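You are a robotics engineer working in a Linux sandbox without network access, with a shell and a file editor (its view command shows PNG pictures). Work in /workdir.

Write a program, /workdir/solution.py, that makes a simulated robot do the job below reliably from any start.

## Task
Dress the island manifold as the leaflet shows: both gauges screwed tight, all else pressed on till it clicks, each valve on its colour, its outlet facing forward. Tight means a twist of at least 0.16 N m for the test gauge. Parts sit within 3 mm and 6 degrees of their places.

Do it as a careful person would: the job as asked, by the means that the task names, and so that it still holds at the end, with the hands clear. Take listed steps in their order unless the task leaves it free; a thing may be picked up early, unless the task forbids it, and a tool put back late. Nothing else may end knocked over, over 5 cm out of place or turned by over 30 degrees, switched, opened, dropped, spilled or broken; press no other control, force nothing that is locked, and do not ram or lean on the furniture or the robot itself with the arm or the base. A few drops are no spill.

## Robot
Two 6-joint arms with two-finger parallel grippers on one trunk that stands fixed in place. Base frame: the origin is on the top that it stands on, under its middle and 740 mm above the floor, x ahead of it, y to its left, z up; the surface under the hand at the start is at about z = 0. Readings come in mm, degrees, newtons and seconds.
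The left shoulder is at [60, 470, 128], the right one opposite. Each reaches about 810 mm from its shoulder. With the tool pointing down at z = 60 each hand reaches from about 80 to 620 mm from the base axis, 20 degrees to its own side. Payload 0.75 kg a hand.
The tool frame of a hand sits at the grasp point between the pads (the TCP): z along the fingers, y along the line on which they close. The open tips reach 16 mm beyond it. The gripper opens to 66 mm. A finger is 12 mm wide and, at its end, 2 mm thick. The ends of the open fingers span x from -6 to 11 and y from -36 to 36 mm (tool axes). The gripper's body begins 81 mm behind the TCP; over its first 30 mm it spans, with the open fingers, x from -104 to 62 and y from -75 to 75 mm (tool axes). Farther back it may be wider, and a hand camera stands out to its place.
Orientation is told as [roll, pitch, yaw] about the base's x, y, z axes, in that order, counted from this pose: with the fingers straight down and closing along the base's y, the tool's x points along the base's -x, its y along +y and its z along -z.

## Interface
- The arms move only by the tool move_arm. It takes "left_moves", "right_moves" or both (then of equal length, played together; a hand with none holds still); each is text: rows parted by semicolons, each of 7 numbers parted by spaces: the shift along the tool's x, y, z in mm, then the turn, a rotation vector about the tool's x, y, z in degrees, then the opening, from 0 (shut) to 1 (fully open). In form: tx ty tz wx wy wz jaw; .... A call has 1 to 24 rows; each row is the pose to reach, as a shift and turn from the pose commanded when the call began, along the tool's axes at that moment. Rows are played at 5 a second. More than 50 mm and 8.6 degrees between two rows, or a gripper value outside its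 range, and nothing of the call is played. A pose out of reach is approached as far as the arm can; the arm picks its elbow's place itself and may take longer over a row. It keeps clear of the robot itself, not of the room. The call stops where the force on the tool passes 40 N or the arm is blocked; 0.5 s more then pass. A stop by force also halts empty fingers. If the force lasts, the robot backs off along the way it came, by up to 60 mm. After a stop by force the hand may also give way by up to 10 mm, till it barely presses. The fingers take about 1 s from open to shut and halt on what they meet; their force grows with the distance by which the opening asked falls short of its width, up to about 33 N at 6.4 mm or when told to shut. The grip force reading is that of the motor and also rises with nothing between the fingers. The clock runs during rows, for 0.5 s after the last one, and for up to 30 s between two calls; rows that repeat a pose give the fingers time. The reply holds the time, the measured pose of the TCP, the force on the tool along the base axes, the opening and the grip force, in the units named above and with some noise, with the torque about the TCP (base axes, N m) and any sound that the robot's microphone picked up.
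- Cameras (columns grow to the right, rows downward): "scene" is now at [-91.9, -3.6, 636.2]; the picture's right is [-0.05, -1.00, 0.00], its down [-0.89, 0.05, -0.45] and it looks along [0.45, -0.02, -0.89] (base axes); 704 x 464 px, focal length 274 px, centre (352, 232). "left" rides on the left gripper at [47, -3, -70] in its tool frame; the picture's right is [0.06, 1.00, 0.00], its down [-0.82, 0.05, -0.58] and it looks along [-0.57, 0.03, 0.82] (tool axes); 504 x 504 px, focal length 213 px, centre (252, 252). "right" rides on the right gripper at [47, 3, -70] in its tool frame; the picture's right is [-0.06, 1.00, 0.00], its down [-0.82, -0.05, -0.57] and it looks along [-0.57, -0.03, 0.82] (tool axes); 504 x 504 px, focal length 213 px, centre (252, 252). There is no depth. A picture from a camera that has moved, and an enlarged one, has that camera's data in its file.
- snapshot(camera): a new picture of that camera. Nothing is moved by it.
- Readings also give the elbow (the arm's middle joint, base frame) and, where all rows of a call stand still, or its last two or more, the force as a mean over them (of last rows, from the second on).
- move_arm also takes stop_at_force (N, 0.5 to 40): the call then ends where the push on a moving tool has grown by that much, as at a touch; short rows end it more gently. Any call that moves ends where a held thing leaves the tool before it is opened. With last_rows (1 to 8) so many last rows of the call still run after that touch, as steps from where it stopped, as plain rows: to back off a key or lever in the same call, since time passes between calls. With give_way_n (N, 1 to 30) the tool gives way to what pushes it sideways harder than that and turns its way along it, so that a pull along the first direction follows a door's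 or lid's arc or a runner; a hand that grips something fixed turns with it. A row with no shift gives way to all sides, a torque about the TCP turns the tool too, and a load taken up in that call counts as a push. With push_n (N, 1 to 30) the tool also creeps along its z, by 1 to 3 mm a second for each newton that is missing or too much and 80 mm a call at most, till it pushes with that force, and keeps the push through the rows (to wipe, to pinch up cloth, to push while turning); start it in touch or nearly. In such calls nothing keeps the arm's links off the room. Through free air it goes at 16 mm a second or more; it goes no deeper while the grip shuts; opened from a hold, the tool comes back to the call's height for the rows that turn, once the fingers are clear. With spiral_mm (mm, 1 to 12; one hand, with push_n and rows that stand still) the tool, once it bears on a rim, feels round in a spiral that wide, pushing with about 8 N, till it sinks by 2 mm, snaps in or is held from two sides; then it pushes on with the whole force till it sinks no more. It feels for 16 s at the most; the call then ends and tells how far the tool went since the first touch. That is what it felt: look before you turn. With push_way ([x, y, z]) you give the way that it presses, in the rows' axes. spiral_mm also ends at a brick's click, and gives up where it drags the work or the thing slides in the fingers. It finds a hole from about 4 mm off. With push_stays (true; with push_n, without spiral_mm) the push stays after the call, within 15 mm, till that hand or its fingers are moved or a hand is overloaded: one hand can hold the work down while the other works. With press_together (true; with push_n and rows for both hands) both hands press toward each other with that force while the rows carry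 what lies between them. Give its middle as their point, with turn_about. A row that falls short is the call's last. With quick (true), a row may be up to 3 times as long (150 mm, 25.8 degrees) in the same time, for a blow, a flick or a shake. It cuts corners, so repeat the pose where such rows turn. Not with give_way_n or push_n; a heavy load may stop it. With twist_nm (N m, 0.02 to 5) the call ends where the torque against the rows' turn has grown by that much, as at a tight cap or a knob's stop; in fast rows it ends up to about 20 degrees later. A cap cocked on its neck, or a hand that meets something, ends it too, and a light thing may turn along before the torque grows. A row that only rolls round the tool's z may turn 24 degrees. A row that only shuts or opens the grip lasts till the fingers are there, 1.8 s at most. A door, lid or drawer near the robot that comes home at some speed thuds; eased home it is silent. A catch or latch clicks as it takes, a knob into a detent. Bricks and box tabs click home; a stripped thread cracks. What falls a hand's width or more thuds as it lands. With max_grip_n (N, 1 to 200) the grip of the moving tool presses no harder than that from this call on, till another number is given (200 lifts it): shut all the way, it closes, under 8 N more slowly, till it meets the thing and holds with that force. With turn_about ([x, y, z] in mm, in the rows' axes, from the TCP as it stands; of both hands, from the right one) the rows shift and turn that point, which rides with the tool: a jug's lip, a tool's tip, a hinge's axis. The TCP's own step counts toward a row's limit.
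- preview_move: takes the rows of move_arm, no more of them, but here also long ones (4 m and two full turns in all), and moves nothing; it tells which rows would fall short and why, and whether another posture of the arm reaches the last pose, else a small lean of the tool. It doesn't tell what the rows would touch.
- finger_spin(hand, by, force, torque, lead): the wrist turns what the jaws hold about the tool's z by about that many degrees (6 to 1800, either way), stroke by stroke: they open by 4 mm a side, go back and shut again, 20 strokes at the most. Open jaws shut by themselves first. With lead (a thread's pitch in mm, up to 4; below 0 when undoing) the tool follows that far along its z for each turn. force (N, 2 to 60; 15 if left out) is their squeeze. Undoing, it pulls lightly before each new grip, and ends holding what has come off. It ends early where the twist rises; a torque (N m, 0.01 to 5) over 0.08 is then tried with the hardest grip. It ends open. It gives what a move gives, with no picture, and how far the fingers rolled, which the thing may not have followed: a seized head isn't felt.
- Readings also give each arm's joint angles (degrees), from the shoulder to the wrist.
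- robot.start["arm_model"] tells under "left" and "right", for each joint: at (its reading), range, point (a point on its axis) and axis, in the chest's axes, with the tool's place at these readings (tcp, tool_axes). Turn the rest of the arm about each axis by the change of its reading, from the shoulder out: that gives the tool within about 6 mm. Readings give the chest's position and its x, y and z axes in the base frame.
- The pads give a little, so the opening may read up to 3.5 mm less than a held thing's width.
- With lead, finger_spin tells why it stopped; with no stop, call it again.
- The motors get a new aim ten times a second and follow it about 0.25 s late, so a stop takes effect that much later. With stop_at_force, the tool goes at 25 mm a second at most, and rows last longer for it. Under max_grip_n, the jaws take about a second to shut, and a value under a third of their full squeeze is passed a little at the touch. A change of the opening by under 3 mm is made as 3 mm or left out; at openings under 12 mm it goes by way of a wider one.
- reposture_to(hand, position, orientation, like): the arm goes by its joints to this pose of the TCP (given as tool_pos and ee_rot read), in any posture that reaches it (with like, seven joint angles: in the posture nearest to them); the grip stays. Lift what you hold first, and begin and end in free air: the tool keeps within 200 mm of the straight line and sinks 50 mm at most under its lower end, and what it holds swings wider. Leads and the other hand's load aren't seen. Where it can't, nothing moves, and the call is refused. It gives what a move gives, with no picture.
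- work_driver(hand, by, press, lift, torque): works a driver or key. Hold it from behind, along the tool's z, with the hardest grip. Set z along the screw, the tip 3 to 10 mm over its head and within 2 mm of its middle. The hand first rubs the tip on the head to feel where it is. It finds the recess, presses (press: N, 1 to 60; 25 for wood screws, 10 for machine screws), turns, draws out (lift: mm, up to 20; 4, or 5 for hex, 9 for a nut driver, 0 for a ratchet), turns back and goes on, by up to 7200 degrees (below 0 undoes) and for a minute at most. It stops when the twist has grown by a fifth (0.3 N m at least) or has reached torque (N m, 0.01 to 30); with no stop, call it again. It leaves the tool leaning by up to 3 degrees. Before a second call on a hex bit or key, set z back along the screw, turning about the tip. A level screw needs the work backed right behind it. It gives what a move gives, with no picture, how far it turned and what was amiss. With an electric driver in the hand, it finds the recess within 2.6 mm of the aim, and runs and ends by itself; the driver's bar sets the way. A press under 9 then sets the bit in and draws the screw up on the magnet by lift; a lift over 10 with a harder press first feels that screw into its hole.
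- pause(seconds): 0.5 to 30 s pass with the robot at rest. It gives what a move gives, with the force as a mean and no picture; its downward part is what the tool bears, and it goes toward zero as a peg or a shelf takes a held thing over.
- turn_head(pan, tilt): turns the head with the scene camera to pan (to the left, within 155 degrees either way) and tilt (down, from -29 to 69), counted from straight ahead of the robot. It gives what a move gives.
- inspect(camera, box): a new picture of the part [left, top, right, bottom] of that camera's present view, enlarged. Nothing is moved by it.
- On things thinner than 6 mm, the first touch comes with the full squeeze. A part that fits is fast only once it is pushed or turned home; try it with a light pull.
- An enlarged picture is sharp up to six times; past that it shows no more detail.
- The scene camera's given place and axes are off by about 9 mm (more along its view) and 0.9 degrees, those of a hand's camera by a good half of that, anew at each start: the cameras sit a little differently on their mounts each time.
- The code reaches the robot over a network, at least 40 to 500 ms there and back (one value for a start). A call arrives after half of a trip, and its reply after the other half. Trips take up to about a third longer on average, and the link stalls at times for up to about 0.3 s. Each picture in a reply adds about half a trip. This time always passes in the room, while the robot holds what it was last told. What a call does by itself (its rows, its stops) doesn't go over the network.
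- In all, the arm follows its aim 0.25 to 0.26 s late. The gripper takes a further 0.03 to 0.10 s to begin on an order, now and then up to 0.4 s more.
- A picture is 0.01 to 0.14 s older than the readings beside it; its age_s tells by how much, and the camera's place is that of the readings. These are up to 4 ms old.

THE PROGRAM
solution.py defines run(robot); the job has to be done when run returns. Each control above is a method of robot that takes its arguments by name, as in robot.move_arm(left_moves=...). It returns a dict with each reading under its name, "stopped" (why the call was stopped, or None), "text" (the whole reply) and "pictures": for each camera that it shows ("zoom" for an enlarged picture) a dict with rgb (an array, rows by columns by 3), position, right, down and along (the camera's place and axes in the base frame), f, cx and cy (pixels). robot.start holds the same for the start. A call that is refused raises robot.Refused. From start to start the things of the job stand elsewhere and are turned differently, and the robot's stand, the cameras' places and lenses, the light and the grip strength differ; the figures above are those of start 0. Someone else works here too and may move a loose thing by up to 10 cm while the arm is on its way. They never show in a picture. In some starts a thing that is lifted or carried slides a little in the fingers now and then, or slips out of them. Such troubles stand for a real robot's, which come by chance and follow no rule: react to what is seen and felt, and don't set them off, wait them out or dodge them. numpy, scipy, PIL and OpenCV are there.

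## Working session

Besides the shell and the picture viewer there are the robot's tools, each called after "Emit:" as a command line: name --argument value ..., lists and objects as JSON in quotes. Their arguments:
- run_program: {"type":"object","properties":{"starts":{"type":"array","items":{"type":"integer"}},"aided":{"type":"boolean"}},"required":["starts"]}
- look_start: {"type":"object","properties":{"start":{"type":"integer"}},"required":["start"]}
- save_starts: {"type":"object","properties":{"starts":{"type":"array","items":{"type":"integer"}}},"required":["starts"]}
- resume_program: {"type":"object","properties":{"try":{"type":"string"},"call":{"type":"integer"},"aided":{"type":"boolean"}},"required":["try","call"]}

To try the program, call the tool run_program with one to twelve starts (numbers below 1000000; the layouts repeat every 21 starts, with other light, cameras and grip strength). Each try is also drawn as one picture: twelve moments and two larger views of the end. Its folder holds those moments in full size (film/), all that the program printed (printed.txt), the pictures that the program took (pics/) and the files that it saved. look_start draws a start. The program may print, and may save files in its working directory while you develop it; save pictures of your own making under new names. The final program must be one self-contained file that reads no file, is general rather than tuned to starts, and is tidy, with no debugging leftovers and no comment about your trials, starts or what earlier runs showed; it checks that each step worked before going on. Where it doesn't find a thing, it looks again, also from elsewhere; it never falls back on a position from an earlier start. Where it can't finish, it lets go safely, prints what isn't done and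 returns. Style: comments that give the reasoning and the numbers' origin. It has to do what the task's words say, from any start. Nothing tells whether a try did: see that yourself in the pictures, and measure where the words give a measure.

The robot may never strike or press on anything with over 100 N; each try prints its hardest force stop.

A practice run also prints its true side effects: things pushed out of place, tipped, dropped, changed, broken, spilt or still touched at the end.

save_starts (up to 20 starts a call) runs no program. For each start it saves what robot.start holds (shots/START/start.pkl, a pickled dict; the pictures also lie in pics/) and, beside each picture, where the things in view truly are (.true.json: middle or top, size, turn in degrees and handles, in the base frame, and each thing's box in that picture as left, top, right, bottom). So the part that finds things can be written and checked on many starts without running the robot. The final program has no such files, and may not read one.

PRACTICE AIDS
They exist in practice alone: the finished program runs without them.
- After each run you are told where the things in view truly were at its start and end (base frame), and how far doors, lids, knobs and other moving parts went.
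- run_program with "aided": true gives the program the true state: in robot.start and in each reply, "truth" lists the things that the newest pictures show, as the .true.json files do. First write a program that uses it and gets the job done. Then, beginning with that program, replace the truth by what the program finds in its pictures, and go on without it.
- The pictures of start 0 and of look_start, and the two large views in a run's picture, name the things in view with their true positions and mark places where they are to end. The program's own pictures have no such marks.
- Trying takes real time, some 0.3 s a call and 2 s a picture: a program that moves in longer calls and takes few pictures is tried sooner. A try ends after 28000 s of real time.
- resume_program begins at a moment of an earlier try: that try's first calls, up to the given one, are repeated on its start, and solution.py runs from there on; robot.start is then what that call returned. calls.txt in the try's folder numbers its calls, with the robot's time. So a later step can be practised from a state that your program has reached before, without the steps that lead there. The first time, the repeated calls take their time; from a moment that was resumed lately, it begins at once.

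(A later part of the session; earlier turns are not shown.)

```bash
cd /workdir/src; cat d_see.py e_body.py
```

```text
# --------------------------------------------------------------------------------------------------
# Seeing: a picture's colours are read as materials, and shapes are fitted to it.
# --------------------------------------------------------------------------------------------------

WOOD_TINT = np.array([1.0, 0.825, 0.635], np.float32)       # the bench top, measured against the leaflet's white
BIN_LOW, BIN_STEP, BIN_COUNT = np.array([0.05, 0.0, -2.6]), np.array([0.008, 0.008, 0.15]), np.array([96, 90, 26])


def colour_features(colour):
    """Share of red, share of blue and log brightness. The small floor calms the grain in dark pixels."""
    total = colour.sum(-1) + 0.09
    return np.stack([(colour[..., 0] + 0.03) / total, (colour[..., 2] + 0.03) / total, np.log(total / 2.55)], -1)


def colour_bins(colour):
    cell = np.clip(((colour_features(colour) - BIN_LOW) / BIN_STEP).astype(np.int32), 0, BIN_COUNT - 1)
    return (cell[..., 0] * BIN_COUNT[1] + cell[..., 1]) * BIN_COUNT[2] + cell[..., 2]


def likelihood_table():
    """Log likelihood of each colour bin under each material. WOOD and OTHER stand for any background."""
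    centres = BIN_LOW + (np.indices(BIN_COUNT).reshape(3, -1).T + 0.5) * BIN_STEP
    density = np.zeros((OTHER + 1, len(centres)))
    for material, weight, mean, spread, (a, b, c) in COLOURS:
        covariance = np.outer(spread, spread) * [[1, a, b], [a, 1, c], [b, c, 1]]
        square = np.sum((centres - mean) @ inv(covariance) * (centres - mean), 1)
        density[material] += weight * np.exp(-square / 2) / np.sqrt(np.linalg.det(2 * np.pi * covariance))
    clutter = density[:OTHER].mean(0)
    density[WOOD] = density[OTHER] = 0.8 * density[WOOD] + 0.1 * density[BOARD] + 0.05 * density[BLACK] + 0.05 * clutter
    return np.log(density + 0.15).astype(np.float32)


LIKELIHOOD = likelihood_table()
LIKELIEST = LIKELIHOOD.argmax(0)
EVIDENCE = np.clip(LIKELIHOOD - LIKELIHOOD[WOOD], -2, 2) / 2     # for a material against the background, -1 to 1


def camera_pose(picture):
    axes = np.array([picture["right"], picture["down"], picture["along"]], float).T
    return from_step([*picture["position"], *Rotation.from_matrix(axes).as_rotvec(degrees=True)])


class View:
    """A picture, where it was taken from, and the robot's own parts that may stand in it."""

    def __init__(self, picture, pose, wood_rgb, screens=()):
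        self.pose, self.screens = pose, list(screens)
        self.focal, self.centre = picture["f"], np.array([picture["cx"], picture["cy"]]) - 0.5
        self.colour = cv2.GaussianBlur(picture["rgb"].astype(np.float32), (0, 0), 0.7) * (WOOD_TINT / np.float32(wood_rgb))
        self.size = np.array(self.colour.shape[1::-1])
        self.bins = colour_bins(self.colour)
        self.uncover()

    @property
    def eye(self):
        return self.pose[:3, 3]

    def project(self, points):
        local = (points - self.eye) @ self.pose[:3, :3]
        return self.focal * local[..., :2] / np.maximum(local[..., 2:], 1e-3) + self.centre

    def rays(self, pixels):
        return unit(np.c_[(pixels - self.centre) / self.focal, np.ones(len(pixels))]) @ self.pose[:3, :3].T

    def holds(self, pixels, margin=0):
        return np.all((pixels >= margin) & (pixels <= self.size - 1 - margin), -1)

    def on_level(self, pixels, height):
        rays = self.rays(pixels)
        return self.eye + rays * (height - self.eye[2]) / np.minimum(rays[:, 2:], -1e-3)

    def cover(self, things, nearer=0):
        """Note, for every fourth pixel, how far away the things block the sight."""
        columns, rows = np.meshgrid(*(np.arange(2, size + 2, 4) for size in self.size))
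        depth, _, _ = cast_all(things, self.eye, self.rays(np.c_[columns.ravel(), rows.ravel()] - 0.5))
        self.depth = np.minimum(self.depth, depth.reshape(rows.shape) - nearer)

    def uncover(self):
        self.depth = np.full((self.size[::-1] + 3) // 4, np.inf)

    def per_mm(self, point):
        return self.focal / max((point - self.eye) @ self.pose[:3, 2], 20)


def placed(group, pose):
    return [(shape, pose @ local) for shape, local in group]


def expected_edges(things, view, others):
    """Where edges between two materials should show: points, picture normals and both materials."""
    points, ways = [], []
    for shape, pose in things:
        local, way = shape.contour(carry(inv(pose), view.eye))
        points.append(carry(pose, local))
        ways.append(way @ pose[:3, :3].T * shape.spacing)
    points, ways = np.concatenate(points), np.concatenate(ways)
    pixels = view.project(points)
    along = view.project(points + ways) - pixels
    # Samples closer than 3 px tell nothing new: thin them out evenly.
    keep = view.holds(pixels, 4) & (np.arange(len(points)) * 0.618034 % 1 < norm(along, axis=1) / 3)
    points, ways, pixels, normals = points[keep], ways[keep], pixels[keep], unit(along[keep] @ [[0, 1], [-1, 0]])
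    beside = pixels[:, None] + normals[:, None] * np.array([-2.2, -0.6, 0.6, 2.2])[:, None]
    hits = cast_all(things + others + view.screens, view.eye, view.rays(beside.reshape(-1, 2)))
    depth, material, owner = (values.reshape(-1, 4) for values in hits)
    material[material == OTHER] = WOOD
    front = np.where(depth[:, 1] < depth[:, 2], 1, 2)[:, None]
    distance = norm(points - view.eye, axis=1)
    # Beside an edge that runs along the line of sight, the depth changes that much faster.
    slant = np.maximum(np.sin(np.radians(angle_between(ways, points - view.eye))), 0.2)
    shows = ((np.abs(np.take_along_axis(depth, front, 1)[:, 0] - distance) * slant < 2 + 6 * np.sqrt(distance / view.focal))
             & (np.take_along_axis(owner, front, 1)[:, 0] < len(things)) & ((distance - depth.min(1)) * slant < 14)
             & (material[:, 0] == material[:, 1]) & (material[:, 2] == material[:, 3]) & (material[:, 1] != material[:, 2]))
    return points[shows], normals[shows], material[shows, 1:3]


def find_edges(view, pixels, normals, materials, reach):
    """Search up to reach px along each normal for a colour step between the two materials; NaN for none."""
    steps = np.arange(-reach - 3, reach + 4)
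    line = pixels[:, None] + normals[:, None] * steps[:, None]
    aside = (normals @ [[0, 1.2], [-1.2, 0]])[:, None]
    colour = sum(cv2.remap(view.colour, np.float32(line + side * aside), None, cv2.INTER_LINEAR,
                           borderMode=cv2.BORDER_REPLICATE) for side in (-1, 0, 1)) / 3
    bins = colour_bins(colour)
    vote = np.clip(LIKELIHOOD[materials[:, :1], bins] - LIKELIHOOD[materials[:, 1:], bins], -2, 2) / 2
    before = (vote[:, :-6] + vote[:, 1:-5]) / 2
    after = (vote[:, 5:-1] + vote[:, 6:]) / 2
    slope = norm(colour[:, 2:] - colour[:, :-2], axis=2)
    left, here, right = slope[:, 1:-3], slope[:, 2:-2], slope[:, 3:-1]
    score = before - after + here / (here.max(1, keepdims=True) + 0.02) - 0.7 * (steps[3:-3] / reach) ** 2
    score[(here < left) | (here < right) | (here < 0.04) | (before - after < 0.7)] = -np.inf
    rows, best = np.arange(len(pixels)), score.argmax(1)
    left, here, right = left[rows, best], here[rows, best], right[rows, best]
    offset = best - reach + 0.5 * (left - right) / np.minimum(left - 2 * here + right, -1e-6)
    return np.where(np.isfinite(score[rows, best]), offset, np.nan)


class Fit:
    """pose; share of the expected edges that were found in place; their number; the step's covariance."""

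    def __init__(self, pose, share, count, covariance):
        self.pose, self.share, self.count, self.covariance = pose, share, count, covariance

    @property
    def doubt(self):
        return np.sqrt(np.diag(self.covariance))


def fit_edges(group, pose, views, others, frame, sigma, reaches, centre=None):
    """Move a rigid group of shapes from pose till its edges lie on those in the views.

    The group is expected at centre (pose if left out), give or take sigma: three shifts along and three
    turns about the axes of frame. reaches are the search lengths of the rounds, in mm at the group."""
    centre = pose if centre is None else centre
    step = to_step(inv(frame) @ pose @ inv(centre) @ frame)
    prior = np.diag(1 / np.square(sigma, dtype=float))
    information, share, count = prior, 0.0, 0
    for reach_mm in reaches:
        found, expected = [], 0
        for view in views:
            points, normals, materials = expected_edges(placed(group, pose), view, others)
            if len(points) < 6:
                continue
            pixels = view.project(points)
            scale = view.focal / np.median(norm(points - view.eye, axis=1))
            reach = int(np.clip(np.ceil(reach_mm * scale), 2, 40))
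            offset = find_edges(view, pixels, normals, materials, reach)
            hit = np.isfinite(offset)
            expected += len(points)
            # An edge is good to half a pixel, and the shapes to 0.12 mm.
            found.append((view, carry(inv(pose), points[hit]), normals[hit], np.sum(pixels * normals, 1)[hit] + offset[hit],
                          np.hypot(0.5, 0.12 * scale), reach))
        if not expected:
            break
        for tighten in (2, 3, 5, 8):
            moved = frame @ from_step(step)
            information, pull, count = prior.copy(), -prior @ step, 0
            for view, local, normals, target, noise, reach in found:
                points = carry(pose, local)
                miss = target - np.sum(view.project(points) * normals, 1)
                seen = (points - view.eye) @ view.pose[:3, :3]
                slope = np.c_[normals, -np.sum(normals * seen[:, :2], 1) / seen[:, 2]] * view.focal / seen[:, 2:]
                slope = slope @ view.pose[:3, :3].T @ frame[:3, :3]
                jacobian = np.c_[slope, np.radians(np.cross((points - moved[:3, 3]) @ frame[:3, :3], slope))]
                width = max(reach / tighten, 1.3 * noise)
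                # Neighbouring samples err alike: count about four as one.
                weight = 1 / (1 + (miss / width) ** 2) ** 2 / (4 * noise ** 2)
                information += jacobian.T @ (jacobian * weight[:, None])
                pull += jacobian.T @ (weight * miss)
                count += np.sum(np.abs(miss) < 2.5 * noise)
            step = step + np.linalg.solve(information, pull)
            pose = frame @ from_step(step) @ inv(frame) @ centre
        share = count / expected
    return Fit(pose, share, count, np.linalg.inv(information))


def skin(shape, eye, rays_across):
    """Points spread evenly over the shape as seen from eye, their materials and the mm2 that each stands for."""
    way = unit(shape.middle - eye)
    across = unit(np.cross(way, np.eye(3)[np.abs(way).argmin()]))
    pitch = 2.2 * shape.radius / rays_across
    cells = grid(span(1.1 * shape.radius, pitch), span(1.1 * shape.radius, pitch))
    rays = unit(shape.middle + cells[:, :1] * across + cells[:, 1:] * np.cross(way, across) - eye)
    depth, material = shape.cast(eye, rays)
    keep = np.isfinite(depth) & (material != OTHER) & (material != BOARD)
    return eye + rays[keep] * depth[keep, None], material[keep], pitch ** 2


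@functools.cache
def far_skin(shape, direction):
    return skin(shape, shape.middle + 500 * unit(np.array(direction)), 20)


def skin_in_view(shape, pose, view):
    """The same for a small thing, in the base frame; kept for directions some 14 degrees apart."""
    direction = unit(carry(inv(pose), view.eye) - shape.middle)
    points, materials, area = far_skin(shape, tuple(np.round(4 * direction)))
    return carry(pose, points), materials, area


def evidence(view, points, materials):
    """For each point, how much its pixel speaks for its material (0 where it can't be seen), and whether it can."""
    pixels = view.project(points)
    column, row = np.moveaxis(np.clip(pixels + 0.5, 0, view.size - 1).astype(int), -1, 0)
    shows = view.holds(pixels) & (norm(points - view.eye, axis=-1) < view.depth[row // 4, column // 4] + 3)
    return EVIDENCE[materials, view.bins[row, column]] * shows, shows


# --------------------------------------------------------------------------------------------------
# The robot's body: kinematics, and the room that it takes up.
# --------------------------------------------------------------------------------------------------

# Six joints with a ball wrist. The link lengths are those of robot.start["arm_model"].
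SHOULDERS = {"left": (60, 470, 128), "right": (60, -470, 128)}
UPPER_ARM, FOREARM, HAND = (60, 0, 300), 300, 200
FULL_GAP = 66
PAD = shift(3, 0, 7)        # where the pads hold best, in tool axes: the tips then clear the bench beside a lying valve
# The range that plans may use: inside the joints' own, short of a straight elbow (11) and a straight wrist (0).
JOINT_LOW, JOINT_HIGH = np.array([-150, -70, 30, -110, 14, -168]), np.array([150, 66, 168, 110, 120, 168])


def arm_links(shoulder, joints):
    """The frames of upper arm, forearm and tool."""
    q = np.moveaxis(joints, -1, 0)
    upper = shoulder @ rot_z(q[0]) @ rot_y(q[1])
    fore = upper @ shift(*UPPER_ARM) @ rot_y(q[2] - 90)
    return upper, fore, fore @ shift(FOREARM) @ rot_x(q[3]) @ rot_y(q[4]) @ rot_x(q[5]) @ rot_y(90) @ shift(z=HAND)


def arm_joints(shoulder, tool):
    """The joint angles for a tool pose, elbow up and wrist bent down; NaN out of reach."""
    wrist = inv(shoulder) @ tool @ shift(z=-HAND) @ rot_y(-90)
    x, y, z = np.moveaxis(wrist[..., :3, 3], -1, 0)
    upper, crook, far = norm(UPPER_ARM), bearing(UPPER_ARM[2], UPPER_ARM[0]), norm(wrist[..., :3, 3], axis=-1)
    with np.errstate(invalid="ignore"):
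        at_shoulder = np.degrees(np.arccos((upper ** 2 + far ** 2 - FOREARM ** 2) / (2 * upper * far)))
        at_elbow = np.degrees(np.arccos((upper ** 2 + FOREARM ** 2 - far ** 2) / (2 * upper * FOREARM)))
    swing, lean, bend = bearing(x, y), 90 - crook - at_shoulder - bearing(np.hypot(x, y), z), 180 + crook - at_elbow
    rest = rot_y(90 - lean - bend) @ rot_z(-swing) @ wrist
    return np.stack([swing, lean, bend, bearing(-rest[..., 2, 0], rest[..., 1, 0]), angle_between(rest[..., :3, 0], X),
                     bearing(rest[..., 0, 2], rest[..., 0, 1])], -1)


def joint_room(joints):
    """How far the nearest joint is inside its range; below 0 outside of it or out of reach."""
    room = np.minimum(joints - JOINT_LOW, JOINT_HIGH - joints)
    # Rolled inward, the second camera would meet the forearm 20 degrees before the wrist's stop.
    fold = JOINT_HIGH[4] - joints[..., 4] + 20 * np.minimum(np.cos(np.radians(joints[..., 5])), 0)
    return np.nan_to_num(np.minimum(room.min(-1), fold), nan=-90)


def check_reach(joints):
    if joint_room(joints).min() < -5:
        raise Trouble("a pose is out of reach")


# The gripper in tool axes, measured from pictures. A finger: z, x from, x to, thickness.
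FINGER = np.array([(-56, -28, 28, 26), (-12, -8, 17, 12), (16, -1, 7, 2)])
# Its boxes, each x, y and z from and to: rail, hand camera, motor, second camera, its arm, wrist.
GRIPPER_BOXES = [((-36, 38), (-76, 76), (-97, -74)), ((38, 62), (-12, 12), (-92, -68)),
                 ((-44, 14), (-30, 30), (-135, -97)), ((-112, -60), (-26, 26), (-135, -96)),
                 ((-60, -40), (-15, 15), (-135, -115)), ((-30, 30), (-30, 30), (-235, -135))]


def finger_shape(side):
    shape = Shape(10)
    for (z0, *back), (z1, *front) in zip(FINGER, FINGER[1:]):
        low, high = (rectangle((x0, x1), sorted((0, side * thick))) for x0, x1, thick in (back, front))
        shape.prism(SAME, low, z0, z1, OTHER, high)
    return shape.box(SAME, (-26, 26), sorted((0, side * 33)), (-76, -56), OTHER).done()         # its slide


def boxes_shape(*boxes):
    shape = Shape(20)
    for box in boxes:
        shape.box(SAME, *box, OTHER)
    return shape.done()


FINGER_SHAPES = {side: finger_shape(side) for side in (-1, 1)}
LINK_BOXES = ([((-32, 32), (-50, 50), (0, 330)), ((0, 90), (-50, 50), (270, 330))], [((0, 330), (-45, 45), (-35, 35))], GRIPPER_BOXES)
LINK_SHAPES = [boxes_shape(*boxes) for boxes in LINK_BOXES]
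# What stands still on the bench: each arm's plate, turret and motor box, and the camera's mast on its foot.
MAST = shift(z=60) @ rot_y(-15)
STAND_SOLIDS = [Solid(shift(z=-100), 0, 100, 2000), Solid(SAME, 0, 65, 47), Solid(SAME, 65, 140, 38), Solid(MAST, 0, 600, 20)] + [
    solid for x, y, _ in SHOULDERS.values() for solid in (
        Solid(shift(x, y), 0, 22, 104), Solid(shift(x, y), 0, 175, 68), box_solid(shift(x, y), (-200, 0), (-55, 55), (0, 70)))]
# The robot lets no hand come closer to its own turret than this; found by driving the fingers toward it.
KEEP_OUT = [Solid(shift(x, y), 0, top, radius) for x, y, _ in SHOULDERS.values() for top, radius in ((90, 116), (165, 72))]
STAND = Shape(20).turned(SAME, (48, 0), OTHER, (48, 65), OTHER, (38, 65), OTHER, (38, 140)).turned(MAST, (18, 0), OTHER, (18, 480))
for x, y, _ in SHOULDERS.values():
    STAND.turned(shift(x, y), (104, 0), OTHER, (104, 22), OTHER, (68, 22), OTHER, (68, 175), OTHER, (0, 175))
STAND.done()


def box_balls(box, pitch):
    """Balls (x, y, z, radius) that fill a box out to its edges."""
    radius = min(high - low for low, high in box) / 2
    middles = grid(*[np.linspace(low + radius, high - radius, int(np.ceil((high - low - 2 * radius) / pitch)) + 1)
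                     for low, high in box])
    return np.c_[middles, np.full(len(middles), 1.3 * radius)]


# The arm's links and the gripper's body keep 3 mm more distance than the fingers, whose place is known best.
SPARE = [0, 0, 0, 3]
FOREARM_BALLS = np.array([(x, 0, 0, 42) for x in range(0, 301, 60)]) + SPARE
GRIPPER_BALLS = np.concatenate([box_balls(box, 30) for box in GRIPPER_BOXES]) + SPARE
FINGER_POINTS = np.array([(x, y, z, 0) for z in (16, 11, 5, -3, -12, -23, -34, -45, -56, -66)
                          for x in np.linspace(*(np.interp(z, FINGER[:, 0], FINGER[:, i]) for i in (1, 2)), 3)
                          for y in (0, np.interp(z, FINGER[:, 0], FINGER[:, 3]) + 7 * (z < -50))])


def gripper_balls(gap):
    """In tool axes, for one opening or for each of many."""
    finger = FINGER_POINTS + np.multiply.outer(gap, [(0, 0.5, 0, 0)])
    return np.concatenate([finger, finger * (1, -1, 1, 1), np.broadcast_to(GRIPPER_BALLS, np.shape(gap) + GRIPPER_BALLS.shape)], -2)


def carry_balls(pose, balls):
    middles = carry(pose, balls[..., :3])
    return np.concatenate([middles, np.broadcast_to(balls[..., 3:], middles.shape[:-1] + (1,))], -1)


def finger_things(tool, gap):
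    return [(shape, tool @ shift(y=side * gap / 2)) for side, shape in FINGER_SHAPES.items()]


def gripper_solids(tool, gap):
    """The gripper as an obstacle to the other hand; each finger is a stair of boxes."""
    solids = [box_solid(tool, *box) for box in GRIPPER_BOXES]
    for back, front in itertools.pairwise((-76, -40, -26, -12, 2, 16)):
        x0, x1, thick = (np.interp(back, FINGER[:, 0], FINGER[:, i]) for i in (1, 2, 3))
        solids += [box_solid(tool, (x0, x1), side * (gap / 2 + np.array([0, thick])), (back, front)) for side in (-1, 1)]
    return solids
```

```bash
cd /workdir/src; cat f_arm.py g_world.py
```

```text
# --------------------------------------------------------------------------------------------------
# An arm. It is steered in true poses: its readings and commands are off by the joints' offsets, which
# are measured on the manifold, and its commands also have to make up for sag and friction.
# --------------------------------------------------------------------------------------------------

# All four are measured from the difference between commanded and read joint angles.
SAG_PER_M = np.array([0, 1.6, 1.8, 6, 2, 0])                # degrees per metre of the hand's lever
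ELBOW_SAG_PER_M = 1.8                                       # the same, for the elbow's lever about the shoulder
FRICTION = np.array([0.1, 0.55, 0.47, 0.1, 0.25, 0.15])     # degrees by which a moving joint trails
STIFFNESS = np.array([5, 6.5, 6.5, 1.5, 1.35, 1])           # N m per degree
CAMERA_AT = {"left": (47.25, -2.8, -69.9), "right": (47.25, 2.8, -69.9)}
ROW_MM, ROW_DEGREES, ROWS = 45, 8, 24                       # just inside the limits of move_arm
# Shares of a last approach, row by row. A joint that arrives fast ends anywhere within its friction; one that creeps in
# ends at the same edge of it each time.
CREEP = np.array([0, 0.5, 0.75, 0.87, 0.93, 0.97, 1, 1])


def levers(shoulder, joints, link, point):
    """The shift of a link's point for each joint's turn, in metres per radian."""
    nudged = joints[..., None, :] + 0.01 * np.r_[np.zeros((1, 6)), np.eye(6)]
    places = (arm_links(shoulder, nudged)[link] @ shift(*point))[..., :3, 3]
    return (places[..., 1:, :] - places[..., :1, :]) / np.radians(10)


def row_text(steps, jaw):
    return ";".join(" ".join(f"{value:.3f}" for value in (*step, jaw)) for step in steps)


class Arm:
    def __init__(self, robot, name):
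        self.robot, self.name, self.shoulder = robot, name, shift(*SHOULDERS[name])
        self.side = np.sign(SHOULDERS[name][1])
        self.offsets, self.trim, self.way, self.jaw, self.clicks = np.zeros(6), np.zeros(6), np.ones(6), 1.0, 0
        self.note(robot.start)
        # Rows count from the robot's last command, so that is kept here too; age is how many calls ago it was last sure.
        self.command, self.age = self.read, np.inf
        camera = camera_pose(robot.start["pictures"][name])
        self.given_mount = inv(self.read) @ camera
        self.given_mount[:3, 3] = CAMERA_AT[name]
        self.mount = self.given_mount
        # The readings of the tool's place and of its camera's place differ by a fixed fraction of a mm.
        self.bias = shift(*(self.read @ self.given_mount - camera)[:3, 3])

    def note(self, reply):
        roll, pitch, yaw = reply[f"{self.name}_ee_rot"]
        self.read = shift(*reply[f"{self.name}_tool_pos"]) @ rot_z(yaw) @ rot_y(pitch) @ rot_x(roll) @ rot_y(180)
        self.gap, self.force, self.stopped = reply[f"{self.name}_finger_gap"], reply[f"{self.name}_force"], reply.get("stopped")
        self.clicks += any(line.startswith("heard") and "snap" in line for line in reply.get("text", "").splitlines())

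    def joints_at(self, tool):
        return arm_joints(self.shoulder, tool)

    def tool_at(self, joints):
        return arm_links(self.shoulder, joints)[2]

    @property
    def joints(self):
        return self.joints_at(self.read) + self.offsets

    @property
    def tool(self):
        return self.tool_at(self.joints)

    def read_joints(self, picture):
        return self.joints_at(self.bias @ camera_pose(picture) @ inv(self.given_mount))

    def aim(self, joints):
        """The joint angles to command so that the arm comes to the given ones."""
        sag = (SAG_PER_M * levers(self.shoulder, joints, 2, (0, 0, -100))[..., 2]
               + ELBOW_SAG_PER_M * levers(self.shoulder, joints, 0, UPPER_ARM)[..., 2])
        return joints - self.offsets + sag + self.trim

    def send(self, poses, **options):
        """Play commanded poses as rows. False if the robot stopped them."""
        for first in range(0, len(poses), ROWS):
            rows = poses[first:first + ROWS]
            reply = self.robot.move_arm(**{f"{self.name}_moves": row_text(to_step(inv(self.command) @ rows), self.jaw)}, **options)
            self.note(reply)
            self.command, self.age = rows[-1], self.age + 1
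            if self.stopped or "out of reach" in reply["text"]:
                self.command, self.age = self.tool_at(self.aim(self.joints)), np.inf
                self.stopped = self.stopped or "out of reach"
                return False
        return True

    def insist(self, went):
        if not went:
            raise Trouble(f"the {self.name} arm was stopped: {self.stopped}")

    def sync(self):
        """The robot's command is known only roughly after a stop, and drifts over many calls: set it anew, in free air."""
        if self.age > 20:
            goal = self.tool_at(self.aim(self.joints))
            angles = Rotation.from_matrix((goal @ rot_y(180))[:3, :3]).as_euler("xyz", degrees=True)
            swing, lean, bend, twist, pitch, roll = self.joints_at(goal).tolist()
            like = [-self.side * swing, lean, 0, bend, -self.side * twist, pitch, -self.side * roll]
            with contextlib.suppress(self.robot.Refused):
                self.note(self.robot.reposture_to(hand=self.name, position=goal[:3, 3].tolist(), orientation=angles.tolist(), like=like))
                self.command, self.age = goal, 0

    def rows_along(self, aims, step):
        """Rows that lead from the present command through the aims, straight in joint angles."""
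        corners = np.r_[[self.joints_at(self.command)], aims]
        fine = np.concatenate([corners[:1]] + [np.linspace(a, b, 13)[1:] for a, b in zip(corners, corners[1:])])
        poses = self.tool_at(fine)
        hops = to_step(inv(poses[:-1]) @ poses[1:])
        effort = np.r_[0, np.cumsum(np.maximum(norm(hops[:, :3], axis=1) / step, norm(hops[:, 3:], axis=1) / ROW_DEGREES) + 1e-6)]
        stops = np.linspace(0, effort[-1], int(effort[-1]) + 2)[1:]
        return self.tool_at(np.stack([np.interp(stops, effort, angles) for angles in fine.T], -1))

    def follow(self, path, step=ROW_MM, way=None):
        """Go through true joint angles. Each joint is aimed ahead by its friction, in its last direction or in way."""
        path = np.atleast_2d(path)
        check_reach(path)
        if way is None:
            way = np.clip(np.diff(np.r_[[self.joints], path], axis=0) / FRICTION, -1, 1)
        rows = self.rows_along(self.aim(path) + FRICTION * way, step)
        return self.send(np.r_[rows, rows[-1:]])

    def line(self, goal):
        """Joint angles along the straight line to a true pose."""
        step = to_step(inv(self.tool) @ goal)
        count = int(max(norm(step[:3]) / 20, norm(step[3:]) / 5)) + 1
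        return self.joints_at(self.tool @ from_step(np.arange(1, count + 1)[:, None] / count * step))

    def slide(self, goal, step=15):
        """Go straight toward a true pose, as far as the arm reaches that way."""
        path = self.line(goal)
        path = path[np.minimum.accumulate(joint_room(path)) > -5]
        if len(path):
            self.insist(self.follow(path, step))

    def creep_to(self, joints):
        """A joint sticks within its friction, so all are backed off and come in anew from the same side."""
        check_reach(joints)
        back, there = self.aim(joints) + np.array([-(FRICTION + 0.25), FRICTION]) * self.way
        self.insist(self.send(np.r_[self.rows_along([back], 20), self.tool_at(back + CREEP[:, None] * (there - back))]))

    def settle(self, goal, direction, tolerance, point=SAME):
        """Bring the tool's point to its place at goal, ready to go on in direction without a sideways lurch."""
        joints, behind = self.joints_at(np.array([goal, shift(*(-6 * direction)) @ goal]))
        self.way = np.where(np.abs(joints - behind) > 0.05, np.sign(joints - behind), self.way)
        if not self.trim.any():                             # the first miss is the largest: have it where it touches nothing
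            self.creep_to(behind)
            self.trim = np.clip(behind - self.joints, -2.5, 2.5)
        for count in range(4):
            if count:                                       # a part of each miss is chance, so only a part is made up for
                self.trim = np.clip(self.trim + 0.6 * (joints - self.joints), -2.5, 2.5)
            self.creep_to(joints)
            miss = ((self.tool - goal) @ point)[:3, 3]
            trace("settle", count=count, miss=miss, tolerance=tolerance, trim=self.trim, turn=to_step(inv(goal) @ self.tool)[3:])
            if norm(np.cross(miss, direction)) < tolerance and abs(miss @ direction) < 2:
                break

    def advance(self, goal, step, push=0.0):
        """Go on from a settled pose. To push down, each joint is aimed ahead by as much as that force bends it."""
        joints = self.joints_at(goal)
        check_reach(joints)
        bend = levers(self.shoulder, joints, 2, PAD[:3, 3]) @ (-push * Z) / STIFFNESS
        rows = self.rows_along([self.aim(joints) + FRICTION * self.way + bend], step)
        return self.send(np.r_[rows, rows[-1:]])

    def roll(self, angle, step, sink=0.0, **options):
        """Roll the wrist alone, and go along the tool's z by sink. Returns how far it rolled, and whether a twist stopped it."""
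        count = int(np.ceil(abs(angle) / step))
        shares, command, before = np.arange(1, count + 1) / count, self.command, self.joints[5]
        went = self.send(command @ shift(z=sink * shares) @ rot_z(angle * shares), **options)
        rolled = self.joints[5] - before
        if not went and "torque" in self.stopped:
            # A stop makes the measured pose the command, which would let the hand sag: give it back what held it up.
            self.command = self.read
            self.send(np.array([command @ shift(z=sink * rolled / angle) @ rot_z(rolled)] * 2))
            return rolled, True
        self.insist(went)
        return rolled, False

    def set_jaw(self, gap, **options):
        self.jaw = float(np.clip(gap / FULL_GAP, 0, 1))
        self.send(np.array([self.command] * 2), **options)
# --------------------------------------------------------------------------------------------------
# The world: what is known to be where, pictures of it, and ways through it.
# --------------------------------------------------------------------------------------------------

TRAVEL_ROOM = 16                                            # mm kept from everything on the way
CARRY_MM = 20                                               # a row's length with a part in hand: one that slips isn't flung
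MM_PER_DEGREE = np.array([10, 10, 8, 3.5, 3.5, 2])          # the most that a joint's turn moves the hand


def pointing_down(x, y, z, yaw=0.0):
    """A tool pose with the fingers straight down; at yaw 0 its camera looks along the base's x."""
    return shift(x, y, z) @ rot_z(yaw) @ rot_y(180)


class Part:
    """A loose or fitted part. While a hand holds it, grip is its pose in that hand's tool frame."""

    def __init__(self, kind, pose):
        self.kind, self.pose = kind, pose
        self.seat = self.hand = self.grip = self.width = None
        self.home = False                                   # on its seat and clicked or tight
        self.mended = 0                                     # how often it was worked on again there
        self.cleared = False                                # known to stay in reach while the manifold is dressed
        self.failed = []                                    # arms and tool poses with which taking it went wrong

    @property
    def place(self):
        return (self.pose @ self.kind.middle)[:3, 3]


class World:
    def __init__(self, robot):
        self.robot = robot
        self.arms = [Arm(robot, name) for name in SHOULDERS]
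        self.manifold = self.leaflet = self.block = None
        self.parts, self.wood, self.scene_fix = [], {}, SAME
        self.lost = []                                      # places from which parts have gone that are not looked for yet
        self.phantoms = []                                  # kinds and places of sightings that a close look didn't bear out

    def other(self, arm):
        return self.arms[arm is self.arms[0]]

    def load(self, arm):
        return next((part for part in self.parts if part.hand is arm), None)

    @property
    def loose(self):
        return [part for part in self.parts if not part.hand and not part.seat]

    def on_seat(self, seat):
        return next((part for part in self.parts if part.seat is seat), None)

    def lose(self, part):
        self.parts.remove(part)
        self.lost.append((part.hand.tool[:3, 3] if part.hand else part.place) * (1, 1, 0))

    def things(self, *without):
        """Shapes and poses of all that is known to stand on the bench."""
        fixed = zip((MANIFOLD, LEAFLET, BLOCK), (self.manifold, self.leaflet, self.block))
        loose = [(part.kind.shape, part.pose) for part in self.parts if not part.hand and part not in without]
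        return [thing for thing in fixed if thing[1] is not None] + loose

    def solids(self, *without):
        fixed = zip((MANIFOLD_SOLIDS, LEAFLET_SOLIDS, [BLOCK_SOLID]), (self.manifold, self.leaflet, self.block))
        loose = [(part.kind.solids, part.pose) for part in self.parts if not part.hand and part not in without]
        return STAND_SOLIDS + [solid.moved(pose) for solids, pose in [*fixed, *loose] if pose is not None for solid in solids]

    def arm_solids(self, arm):
        upper, fore, tool = arm_links(arm.shoulder, arm.joints)
        solids = [box_solid(link, *box) for link, boxes in zip((upper, fore), LINK_BOXES) for box in boxes]
        load = self.load(arm)
        return solids + gripper_solids(tool, arm.gap) + ([solid.moved(tool @ load.grip) for solid in load.kind.solids] if load else [])

    # Pictures

    def screens(self, looking=None):
        things = [(STAND, SAME)]
        for arm in self.arms:
            if arm is not looking:
                links = arm_links(arm.shoulder, arm.joints)
                things += [*zip(LINK_SHAPES, links), *finger_things(links[2], arm.gap)]
        return things

    def view(self, camera, picture, pose, screens):
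        if camera not in self.wood:
            # The bench top is each camera's grey card: it fills most of the first picture.
            plain = View(picture, pose, np.ones(3))
            pixels = plain.project(grid(range(120, 560, 10), range(-560, 570, 10), [0]))
            column, row = pixels[plain.holds(pixels)].astype(int).T
            self.wood[camera] = np.median(picture["rgb"][row, column], 0)
        return View(picture, pose, self.wood[camera], screens)

    def look(self, arm):
        """The view from a hand; its joints and tool are those at the moment of the picture."""
        picture = self.robot.snapshot(camera=arm.name)["pictures"][arm.name]
        read = arm.read_joints(picture)
        tool = arm.tool_at(read + arm.offsets)
        view = self.view(arm.name, picture, tool @ arm.mount, self.screens(arm) + finger_things(tool, arm.gap))
        view.arm, view.read, view.tool = arm, read, tool
        return view

    def look_scene(self, point=None, half=(0, 0)):
        """The view from the head, whole or enlarged to so many mm to each side of a point and above and below it."""
        if point is None:
            picture = self.robot.snapshot(camera="scene")["pictures"]["scene"]
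        else:
            whole = self.overview
            reach = np.minimum(np.multiply(half, whole.per_mm(point)), whole.size / 2 - 1)
            middle = np.clip(whole.project(point), reach, whole.size - reach)
            box = np.r_[middle - reach, middle + reach].astype(int).tolist()
            picture = self.robot.inspect(camera="scene", box=box)["pictures"]["zoom"]
        view = self.view("scene", picture, self.scene_fix @ camera_pose(picture), self.screens())
        if point is None:
            self.overview = view
        return view

    # Ways

    def room(self, arm, joints, solids, gap, extra=np.zeros((0, 4))):
        """The clearance of forearm and hand, with extra balls in the tool frame, at each set of joint angles."""
        room, reached = np.full(len(joints), -99.0), joint_room(joints) > -5
        _, fore, tool = arm_links(arm.shoulder, joints[reached])
        hand = gripper_balls(np.broadcast_to(gap, len(joints))[reached])
        balls = np.concatenate([carry_balls(fore, FOREARM_BALLS), carry_balls(tool, hand), carry_balls(tool, extra)], 1)
        room[reached] = clearance(balls, solids)
        # The robot goes by its readings, not by true poses, to keep a hand off its own turret.
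        near = norm(tool[:, :2, 3] - arm.shoulder[:2, 3], axis=1) < 230
        index = np.flatnonzero(reached)[near]
        room[index] = np.minimum(room[index], clearance(carry_balls(arm.tool_at(joints[index] - arm.offsets), hand[near]), KEEP_OUT))
        return room

    def route(self, arm, goal):
        """The shortest free way to goal that is straight in joint angles, with up to two corners; None if there is none."""
        start, load = arm.joints, self.load(arm)
        solids = self.solids() + self.arm_solids(self.other(arm))
        gap, extra = (arm.gap, carry_balls(load.grip, load.kind.balls)) if load else (arm.jaw * FULL_GAP, np.zeros((0, 4)))
        ends = np.array([start, goal])
        end_room, end_places = self.room(arm, ends, solids, gap, extra), arm.tool_at(ends)[:, :3, 3]
        # Corners: the ends lifted, and points between them with the arm leant back, which lifts the hand and draws it in.
        lifted = arm.joints_at(shift(z=[[40], [90], [150]]) @ arm.tool_at(ends)).reshape(-1, 6)
        leant = [start + share * (goal - start) + (0, -lean, fold * lean, 0, (1 - fold) * lean / 2, 0)
                 for share in (0, 0.5, 1) for lean in (8, 18, 32) for fold in (0, 0.9)]
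        corners = np.r_[lifted, leant, [self.parking(arm)]]
        nodes = np.r_[ends, corners[self.room(arm, corners, solids, gap, extra) > TRAVEL_ROOM]]
        length = norm((nodes[:, None] - nodes) * MM_PER_DEGREE, axis=2)

        @functools.cache
        def free(a, b):
            joints = np.linspace(nodes[a], nodes[b], int(length[a, b] / 15) + 2)
            away = norm(arm.tool_at(joints)[:, None, :3, 3] - end_places, axis=2)
            # An end may be closer to things than the way should be; then the room has to grow from there.
            needed = np.minimum(TRAVEL_ROOM, np.min(end_room - 2 + 0.15 * away, 1))
            return np.all(self.room(arm, joints, solids, gap, extra) >= needed)

        ways = [(0, *via, 1) for count in range(3) for via in itertools.permutations(range(2, len(nodes)), count)]
        for way in sorted(ways, key=lambda way: sum(length[leg] + 40 for leg in itertools.pairwise(way))):
            if all(free(*leg) for leg in itertools.pairwise(way)):
                return nodes[list(way[1:])]
        return None

    def travel(self, arm, goal):
        """Take the arm to these joint angles, if need be after getting the other arm out of the way."""
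        check_reach(goal)
        other = self.other(arm)
        if not self.parked(other) and not self.load(other):
            if self.room(arm, goal[None], self.arm_solids(other), FULL_GAP)[0] < 30 or self.route(arm, goal) is None:
                if not self.parked(arm, goal):
                    self.park(other)
        corners = self.route(arm, goal)
        if corners is None:
            raise Trouble(f"the {arm.name} arm finds no free way")
        arm.trim = np.zeros(6)
        arm.sync()
        for corner in corners:                              # a call each: the arm trails its rows and would cut the corners
            arm.insist(arm.follow(corner, CARRY_MM if self.load(arm) else ROW_MM))

    def parking(self, arm):
        """Beside the bench's working area and above all on it, out of the head's sight of it."""
        return arm.joints_at(pointing_down(270, 500 * arm.side, 280))

    def parked(self, arm, joints=None):
        return np.abs((arm.joints if joints is None else joints) - self.parking(arm)).max() < 8

    def park(self, arm):
        if not self.parked(arm):
            self.travel(arm, self.parking(arm))
```

```bash
cd /workdir/src; cat h_measure.py i_find.py
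```

```text
# --------------------------------------------------------------------------------------------------
# Measuring the manifold, and by it the errors of the arms and the cameras.
# --------------------------------------------------------------------------------------------------


def search_bench(view, points, materials, signs, around, reach, turn, step):
    """The pose within reach mm and turn degrees of around at which the points have their materials (sign -1: have not)."""
    shifts = grid(span(reach, step), span(reach, step), [0])[:, None]
    best = []
    for yaw in span(turn, step / 3):
        votes = np.sum(signs * evidence(view, carry(around @ rot_z(yaw), points) + shifts, materials)[0], 1)
        best.append((votes.max(), shift(*shifts[votes.argmax(), 0]) @ around @ rot_z(yaw)))
    return max(best, key=lambda found: found[0])[1]


def search_turn(view, pose, turn):
    """The manifold's rough pose in the view of a camera that may be turned by up to so many degrees."""
    points, materials, _ = skin(MANIFOLD, carry(inv(pose), view.eye), 70)
    turns = view.pose @ from_step(grid([0], [0], [0], *[span(turn, 1.75)] * 3)) @ inv(view.pose)
    return turns[evidence(view, carry(turns @ pose, points), materials)[0].sum(1).argmax()] @ pose


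def fit_manifold(world, view, pose, reaches, sigma=(15, 15, 15, 5, 5, 5)):
    """The manifold's pose as this view has it."""
    fitted = [(part.kind.shape, inv(world.manifold) @ part.pose) for part in world.parts if part.seat]
    load = [(part.kind.shape, part.hand.tool @ part.grip) for part in world.parts if part.hand]
    return fit_edges([(MANIFOLD, SAME)], pose, [view], placed(fitted, pose) + load, pose @ shift(z=50), sigma, reaches)


def find_manifold(world):
    """Roughly, from the head: its place is known to a centimetre only."""
    whole = world.look_scene()
    pose = shift(330)                                       # the middle of where both arms reach
    for reach, turn, step in ((200, 30, 10), (12, 4, 3)):
        points, materials, _ = skin(MANIFOLD, carry(inv(pose), whole.eye), 50)
        pose = search_bench(whole, points, materials, 1, pose, reach, turn, step)
    close = world.look_scene(carry(pose, (0, 0, 40)), (250, 140))
    fit = fit_edges([(MANIFOLD, SAME)], pose, [close], [], pose, (15, 15, 8, 1, 1, 4), (8, 4, 2, 1.5))
    if fit.share < 0.4:
        raise Trouble("the manifold is not in sight")
    return close, fit.pose


def find_leaflet(world):
    whole = world.look_scene()
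    others = [(MANIFOLD, world.manifold)]
    whole.cover(others + whole.screens)
    # White things stand behind it too, so its outline counts: white just inside of its sides and foot, none outside.
    rim = np.r_[grid((-235, -220, -200, -185, 185, 200, 220, 235), range(15, 240, 25)), grid(range(-180, 181, 20), (-25, -10, 10, 25))]
    inside = (np.abs(rim[:, 0]) < 210) & (rim[:, 1] > 0)
    points = carry(LEAFLET_SHEET, np.c_[0 * rim[:, 0], rim])
    pose = search_bench(whole, points, WHITE, np.where(inside, 1, -1), world.manifold @ shift(220), 150, 24, 10)
    return fit_edges([(LEAFLET, SAME)], pose, [whole], others, pose, (20, 20, 0.1, 0.1, 0.1, 8), (20, 10, 6, 4)).pose


def flat(pose):
    return shift(*pose[:2, 3]) @ rot_z(bearing(*pose[:2, 0]))


def looking_at(arm, target, distance, yaw, tilt=0.0, roll=0.0):
    """Tool poses whose camera has target in the middle of its picture; at yaw 0 it looks away from the shoulder."""
    x, y, z = np.moveaxis(np.asarray(target, float), -1, 0)
    outward = bearing(x - arm.shoulder[0, 3], y - arm.shoulder[1, 3])
    return (shift(x, y, z) @ rot_z(outward + yaw) @ rot_y(-tilt) @ rot_x(roll) @ rot_y(180)
            @ shift(*np.moveaxis(-np.multiply.outer(distance, arm.mount[:3, 2]) - arm.mount[:3, 3], -1, 0)))


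def stations(world, arm, count):
    """Joint angles from which the hand sees the manifold, spread as widely as can be over all joints."""
    x, y, distance, yaw, tilt, roll = grid((-40, 60), (-20, 60, 140), (230, 290), range(-150, 151, 30), (-24, -8, 10), (-18, 0, 18)).T
    target = carry(world.manifold, np.c_[x, y * arm.side, 50 + 0 * x])
    tools = looking_at(arm, target, distance, yaw, tilt, roll)
    joints = arm.joints_at(tools)
    # The arm is not measured yet and may be 25 mm from where it reads.
    joints = joints[(joint_room(joints) > 6) & (tools[:, 2, 3] > 160) & (tools[:, 2, 2] < -0.85)]
    joints = joints[world.room(arm, joints, world.solids(), FULL_GAP) >= 30]
    spread = joints / joints.std(0)
    chosen = [norm(spread - spread.mean(0), axis=1).argmin()]
    while len(chosen) < count:
        chosen.append(norm(spread[:, None] - spread[chosen], axis=2).min(1).argmax())
    return sorted(joints[chosen], key=lambda station: station[5])


def adjust(world, sightings):
    """Solve for the manifold's place, the joints' offsets and the cameras' mounts; returns each sighting's misfit."""
    # What to expect of them, from the robot's description: the manifold, then joints and mount of each arm.
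    sigma = np.r_[30, 30, 5, [1.5, 1.5, 1.5, 3, 3, 3, 6, 6, 10, 0.5, 0.5, 0.5] * 2]
    first = world.manifold

    def misfits(values):
        world.manifold = first @ shift(*values[:2]) @ rot_z(values[2])
        for arm, own in zip(world.arms, values[3:].reshape(2, 12)):
            arm.offsets, arm.mount = own[:6], arm.given_mount @ from_step(own[6:])
        poses = [inv(world.manifold) @ view.arm.tool_at(view.read + view.arm.offsets) @ view.arm.mount @ seen for view, seen in sightings]
        # Flexing that offsets can't express leaves about 0.7 mm and 0.25 degrees.
        return to_step(shift(z=-50) @ np.array(poses) @ shift(z=50)) / (0.7, 0.7, 0.7, 0.25, 0.25, 0.25)

    solved = least_squares(lambda scaled: np.r_[misfits(scaled * sigma).ravel(), scaled], np.zeros(27), loss="soft_l1", f_scale=2)
    return np.sqrt(np.mean(misfits(solved.x * sigma) ** 2, 1))


def register(world, view, seen):
    """Correct a view's pose, given where it has the manifold."""
    fix = world.manifold @ inv(seen)
    view.pose = fix @ view.pose
    view.screens = [(shape, pose if shape is STAND else fix @ pose) for shape, pose in view.screens]


def calibrate(world):
    """Returns the hands' views, which also show what lies close to the manifold."""
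    close, seen = find_manifold(world)
    world.manifold = flat(seen)
    world.leaflet = find_leaflet(world)
    sightings = []
    for arm in world.arms:
        good = 0
        for station in stations(world, arm, 7):
            world.travel(arm, station)
            view = world.look(arm)
            fit = fit_manifold(world, view, search_turn(view, world.manifold, 7), (12, 6, 3, 1.5))
            if fit.share > 0.45 and fit.count > 150:
                sightings.append((view, inv(view.pose) @ fit.pose))
                adjust(world, sightings)
                good += 1
        world.park(arm)
        if good < 4:
            raise Trouble(f"the {arm.name} hand doesn't see the manifold well")
    world.scene_fix = world.manifold @ inv(seen) @ world.scene_fix
    world.leaflet = find_leaflet(world)
    for view, seen in sightings:
        register(world, view, view.pose @ seen)
    return [view for view, _ in sightings]
# --------------------------------------------------------------------------------------------------
# Finding the loose parts.
# --------------------------------------------------------------------------------------------------


def upright(pose):
    return pose[2, 2] > 0.97


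def level(pose):
    """A round part's pose, spun about its axis so that its y is level: then some of its grasps close level too."""
    return pose if abs(pose[2, 2]) > 0.97 else pose @ rot_z(bearing(*pose[2, :2]) + 180)


def in_block(kind, pose):
    return kind in (RED_PIPE, BLUE_PIPE) and upright(pose)


def on_bench(place):
    """On the bench that the arms stand on, whose far edge and ends are measured from pictures."""
    return -120 < place[0] < 650 and abs(place[1]) < 620


def part_skin(kind, pose, view):
    points, materials, area = skin_in_view(kind.shape, pose, view)
    free = points[:, 2] > (BLOCK_TOP if in_block(kind, pose) else -np.inf)
    return points[free], materials[free], area


def support(kind, pose, view, reach=0.0, step=1.0):
    """Slide the part over the bench by up to reach. At the best place: the mm2 that speak for it, those in sight, the pose."""
    points, materials, area = part_skin(kind, pose, view)
    shifts = grid(span(reach, step), span(reach, step), [0])
    votes, shows = evidence(view, points + shifts[:, None], materials)
    best = np.argmax(votes.sum(1) - 0.05 * norm(shifts, axis=1))
    return votes[best].sum() * area, shows[best].sum() * area, shift(*shifts[best]) @ pose


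def patches(view, material):
    """The middle pixels of patches of that material which no known thing accounts for."""
    covered = cv2.dilate(np.isfinite(view.depth).astype(np.uint8), np.ones((2, 2))).repeat(4, 0).repeat(4, 1)
    mask = (LIKELIEST[view.bins] == material) & (EVIDENCE[material, view.bins] > 0.5) & (covered[:view.size[1], :view.size[0]] == 0)
    _, _, stats, middles = cv2.connectedComponentsWithStats(cv2.morphologyEx(mask.astype(np.uint8), cv2.MORPH_OPEN, np.ones((2, 2))))
    places = view.on_level(middles, 20)
    # The smallest mark is a valve's band seen end on, the largest a gauge's dial.
    return [middle for middle, place, area in zip(middles[1:], places[1:], stats[1:, 4])
            if on_bench(place) and area > 12 and 50 < area / view.per_mm(place) ** 2 < 3500]


def explain(kind, view, pixel, material, rests):
    """The pose, among the ways to rest, in which the part has that material at the pixel and suits the picture best."""
    tries = []
    for rest in rests:
        for yaw in range(0, 360, 20) if kind.outlet or abs(rest[2, 2]) < 0.97 else [0]:
            pose = shift(*view.on_level(pixel[None], (rest @ kind.middle)[2, 3])[0, :2]) @ rot_z(yaw) @ rest
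            points, materials, _ = part_skin(kind, pose, view)
            if np.any(materials == material):
                mark = points[materials == material].mean(0)
                tries.append(support(kind, shift(*(view.on_level(pixel[None], mark[2])[0] - mark)) @ pose, view, 10, 5))
    if not tries:
        return None
    pose = max(tries, key=lambda found: found[0])[2]
    middle = shift(*(pose @ kind.middle)[:2, 3])
    tries = [support(kind, middle @ rot_z(yaw) @ inv(middle) @ pose, view, 4, 2) for yaw in (0, -7, 7, -14, 14)]
    return max(tries, key=lambda found: found[0])


def rested(kind, pose):
    """The pose set right onto the bench, if it is nearly so: the bench is known better than a picture tells height and lean."""
    middle = pose @ kind.middle
    for rest in kind.rests:
        own = middle if kind.outlet or abs(rest[2, 2]) > 0.97 else level(middle)
        miss = own @ inv(rest @ kind.middle)
        if angle_between(miss[:3, 2], Z) < 10 and abs(middle[2, 3] - (rest @ kind.middle)[2, 3]) < 7:
            turned = rot_z(bearing(*miss[:2, 0])) @ rest
            return shift(*(middle - turned @ kind.middle)[:2, 3]) @ turned
    return pose


def fit_kind(kind, pose, views, *how):
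    """fit_edges for one part. No picture tells how a round part is spun about its axis, so that stays as it was."""
    fit = fit_edges([(kind.shape, SAME)], pose, views, *how)
    if not kind.outlet:
        fit.pose = fit.pose @ rot_z(-to_step(inv(pose) @ fit.pose)[5])
    return fit


def fit_resting(kind, pose, views, others, reaches):
    """Fit a part that rests on something: free to slide and turn, but hardly to rise or lean."""
    frame = shift(*(pose @ kind.middle)[:3, 3])
    if in_block(kind, pose):
        others = others + [(BLOCK, shift(*pose[:2, 3]))]
    fit = fit_kind(kind, pose, views, others, frame, (8, 8, 1, 1, 1, 12), reaches)
    fit.pose = rested(kind, fit.pose)
    return fit


class Candidate:
    """A part that one view suggests, weighed in all views."""

    def __init__(self, kind, pose, views):
        self.kind, self.pose = kind, pose
        self.weigh(views)

    def weigh(self, views):
        place = (self.pose @ self.kind.middle)[:3, 3]
        views = [view for view in views if view.holds(view.project(place), -20)]
        speaks, shows = np.array([support(self.kind, self.pose, view, 3, 3)[:2] for view in views] + [(0, 1)]).T
        sharpness = np.array([min(view.per_mm(place), 1.5) for view in views] + [1])
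        self.views = [views[i] for i in np.argsort(-speaks[:-1] * sharpness[:-1])[:3] if speaks[i] > 0]
        self.share = np.sum(speaks * sharpness) / np.sum(shows * sharpness)
        self.area = speaks.max()


def missing(world):
    counts = {kind: sum(seat.kind is kind for seat in SEATS) - sum(part.kind is kind for part in world.parts) for kind in KINDS}
    return [kind for kind, count in counts.items() if count > 0]


def place_block(world):
    """The block is of the bench's colour, so it is placed by the two pipes in it."""
    feet = [part.pose[:3, 3] for part in world.parts if in_block(part.kind, part.pose) and not part.seat and not part.hand]
    if len(feet) == 2:
        world.block = shift(*np.mean(feet, 0)[:2]) @ rot_z(bearing(*(feet[0] - feet[1])[:2]) + 90)


def plausible(world, kind, pose):
    """Whether a part can be there: inside of nothing else, not behind the leaflet, and not where it was twice sought in vain."""
    place, core = (pose @ kind.middle)[:3, 3], grid([0], [0], np.linspace(8, kind.length - 8, 5), [0])
    behind, aside, _ = carry(inv(world.leaflet), place)
    return ((in_block(kind, pose) or clearance(carry_balls(pose[None], core), world.solids())[0] > 2)
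            and not (behind > 0 and abs(aside) < 215)
            and sum(other is kind and norm(place - there) < 25 for other, there in world.phantoms) < 2)


def detect(world, views, unusual=False):
    """Add those of the missing parts that the views show."""
    for view in views:
        view.uncover()
        view.cover(world.things(*world.parts) + view.screens)
        view.cover([(part.kind.shape, part.pose) for part in world.parts], 30)
    # A cap looks much like a piece of a valve, so the first round only takes what accounts for more than a cap can.
    for least, view in itertools.product((600, 150), views):
        candidates, wanted = [], missing(world)
        for material in {mark for kind in wanted for mark in kind.marks}:
            for pixel, kind in itertools.product(patches(view, material), wanted):
                found = material in kind.marks and explain(kind, view, pixel, material, kind.rests[:None if unusual else kind.usual])
                if found and found[0] > max(least, 0.3 * found[1]):
                    candidates.append(Candidate(kind, found[2], views))
        # The part that accounts for most goes first, and hides its pixels from the smaller ones that might be a piece of it.
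        for candidate in sorted(candidates, key=lambda candidate: -candidate.area * candidate.share):
            candidate.weigh(views)
            if candidate.kind in missing(world) and candidate.share > 0.35 and candidate.area * candidate.share > least:
                fit = fit_resting(candidate.kind, candidate.pose, candidate.views, world.things(), (5, 3, 2))
                if fit.share > 0.35 and fit.count > 25 and plausible(world, candidate.kind, fit.pose):
                    world.parts.append(Part(candidate.kind, fit.pose))
                    place_block(world)
                    for other in views:
                        other.cover([(candidate.kind.shape, fit.pose)], 30)


def scene_tiles(world):
    """The bench as the head sees it, enlarged about three times."""
    return [world.look_scene(np.array([x, y, 0.0]), (250, 180)) for x in (130, 450) for y in (400, 0, -400)]


def lookout(world, arm, target, yaws=range(-150, 151, 30), distance=240):
    """The nearest free joint angles from which the hand looks steeply down on target; None if there are none."""
    yaw, tilt = grid(yaws, (-30, -15, 0, 15)).T
    tools = looking_at(arm, target, distance, yaw, tilt)
    joints = arm.joints_at(tools)
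    free = (joint_room(joints) > 3) & (world.room(arm, joints, world.solids(), FULL_GAP) > TRAVEL_ROOM + 4)
    cost = np.abs(tilt + 30) + 0.2 * np.abs(joints[:, 5] - arm.joints[5])
    return joints[free][cost[free].argmin()] if free.any() else None


def survey(world, views=(), near=()):
    """Look for the missing parts: from the head, then with the hands wherever the head's sight is blocked.

    Parts that were lost near some places may have fallen, and then rest in unusual ways."""
    for arm in world.arms:
        world.park(arm)
    views = scene_tiles(world) + list(views)
    detect(world, views, bool(near))
    round_manifold = carry(world.manifold, [(130, 120, 0), (130, -120, 0), (0, 270, 0), (0, -270, 0), (0, 70, 0), (0, -70, 0)])
    beside = [(x, side * y, 0) for x, y in ((500, 330), (300, 520), (20, 150)) for side in (1, -1)]
    for target in np.array([*near, *round_manifold, *beside]):
        arm = world.arms[int(target[1] < 0)]
        if missing(world) and (station := lookout(world, arm, target)) is not None:
            world.travel(arm, station)
            views.insert(0, world.look(arm))
            detect(world, views[:1], bool(near))
    if missing(world):
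        detect(world, views, True)


def look_again(world):
    """Find the parts that have gone from their places: first from where the hands are, then all over the bench."""
    near, world.lost = world.lost, []
    views = [world.look(arm) for arm in world.arms if not world.parked(arm)]
    detect(world, views, True)
    if missing(world):
        survey(world, views, near)
```

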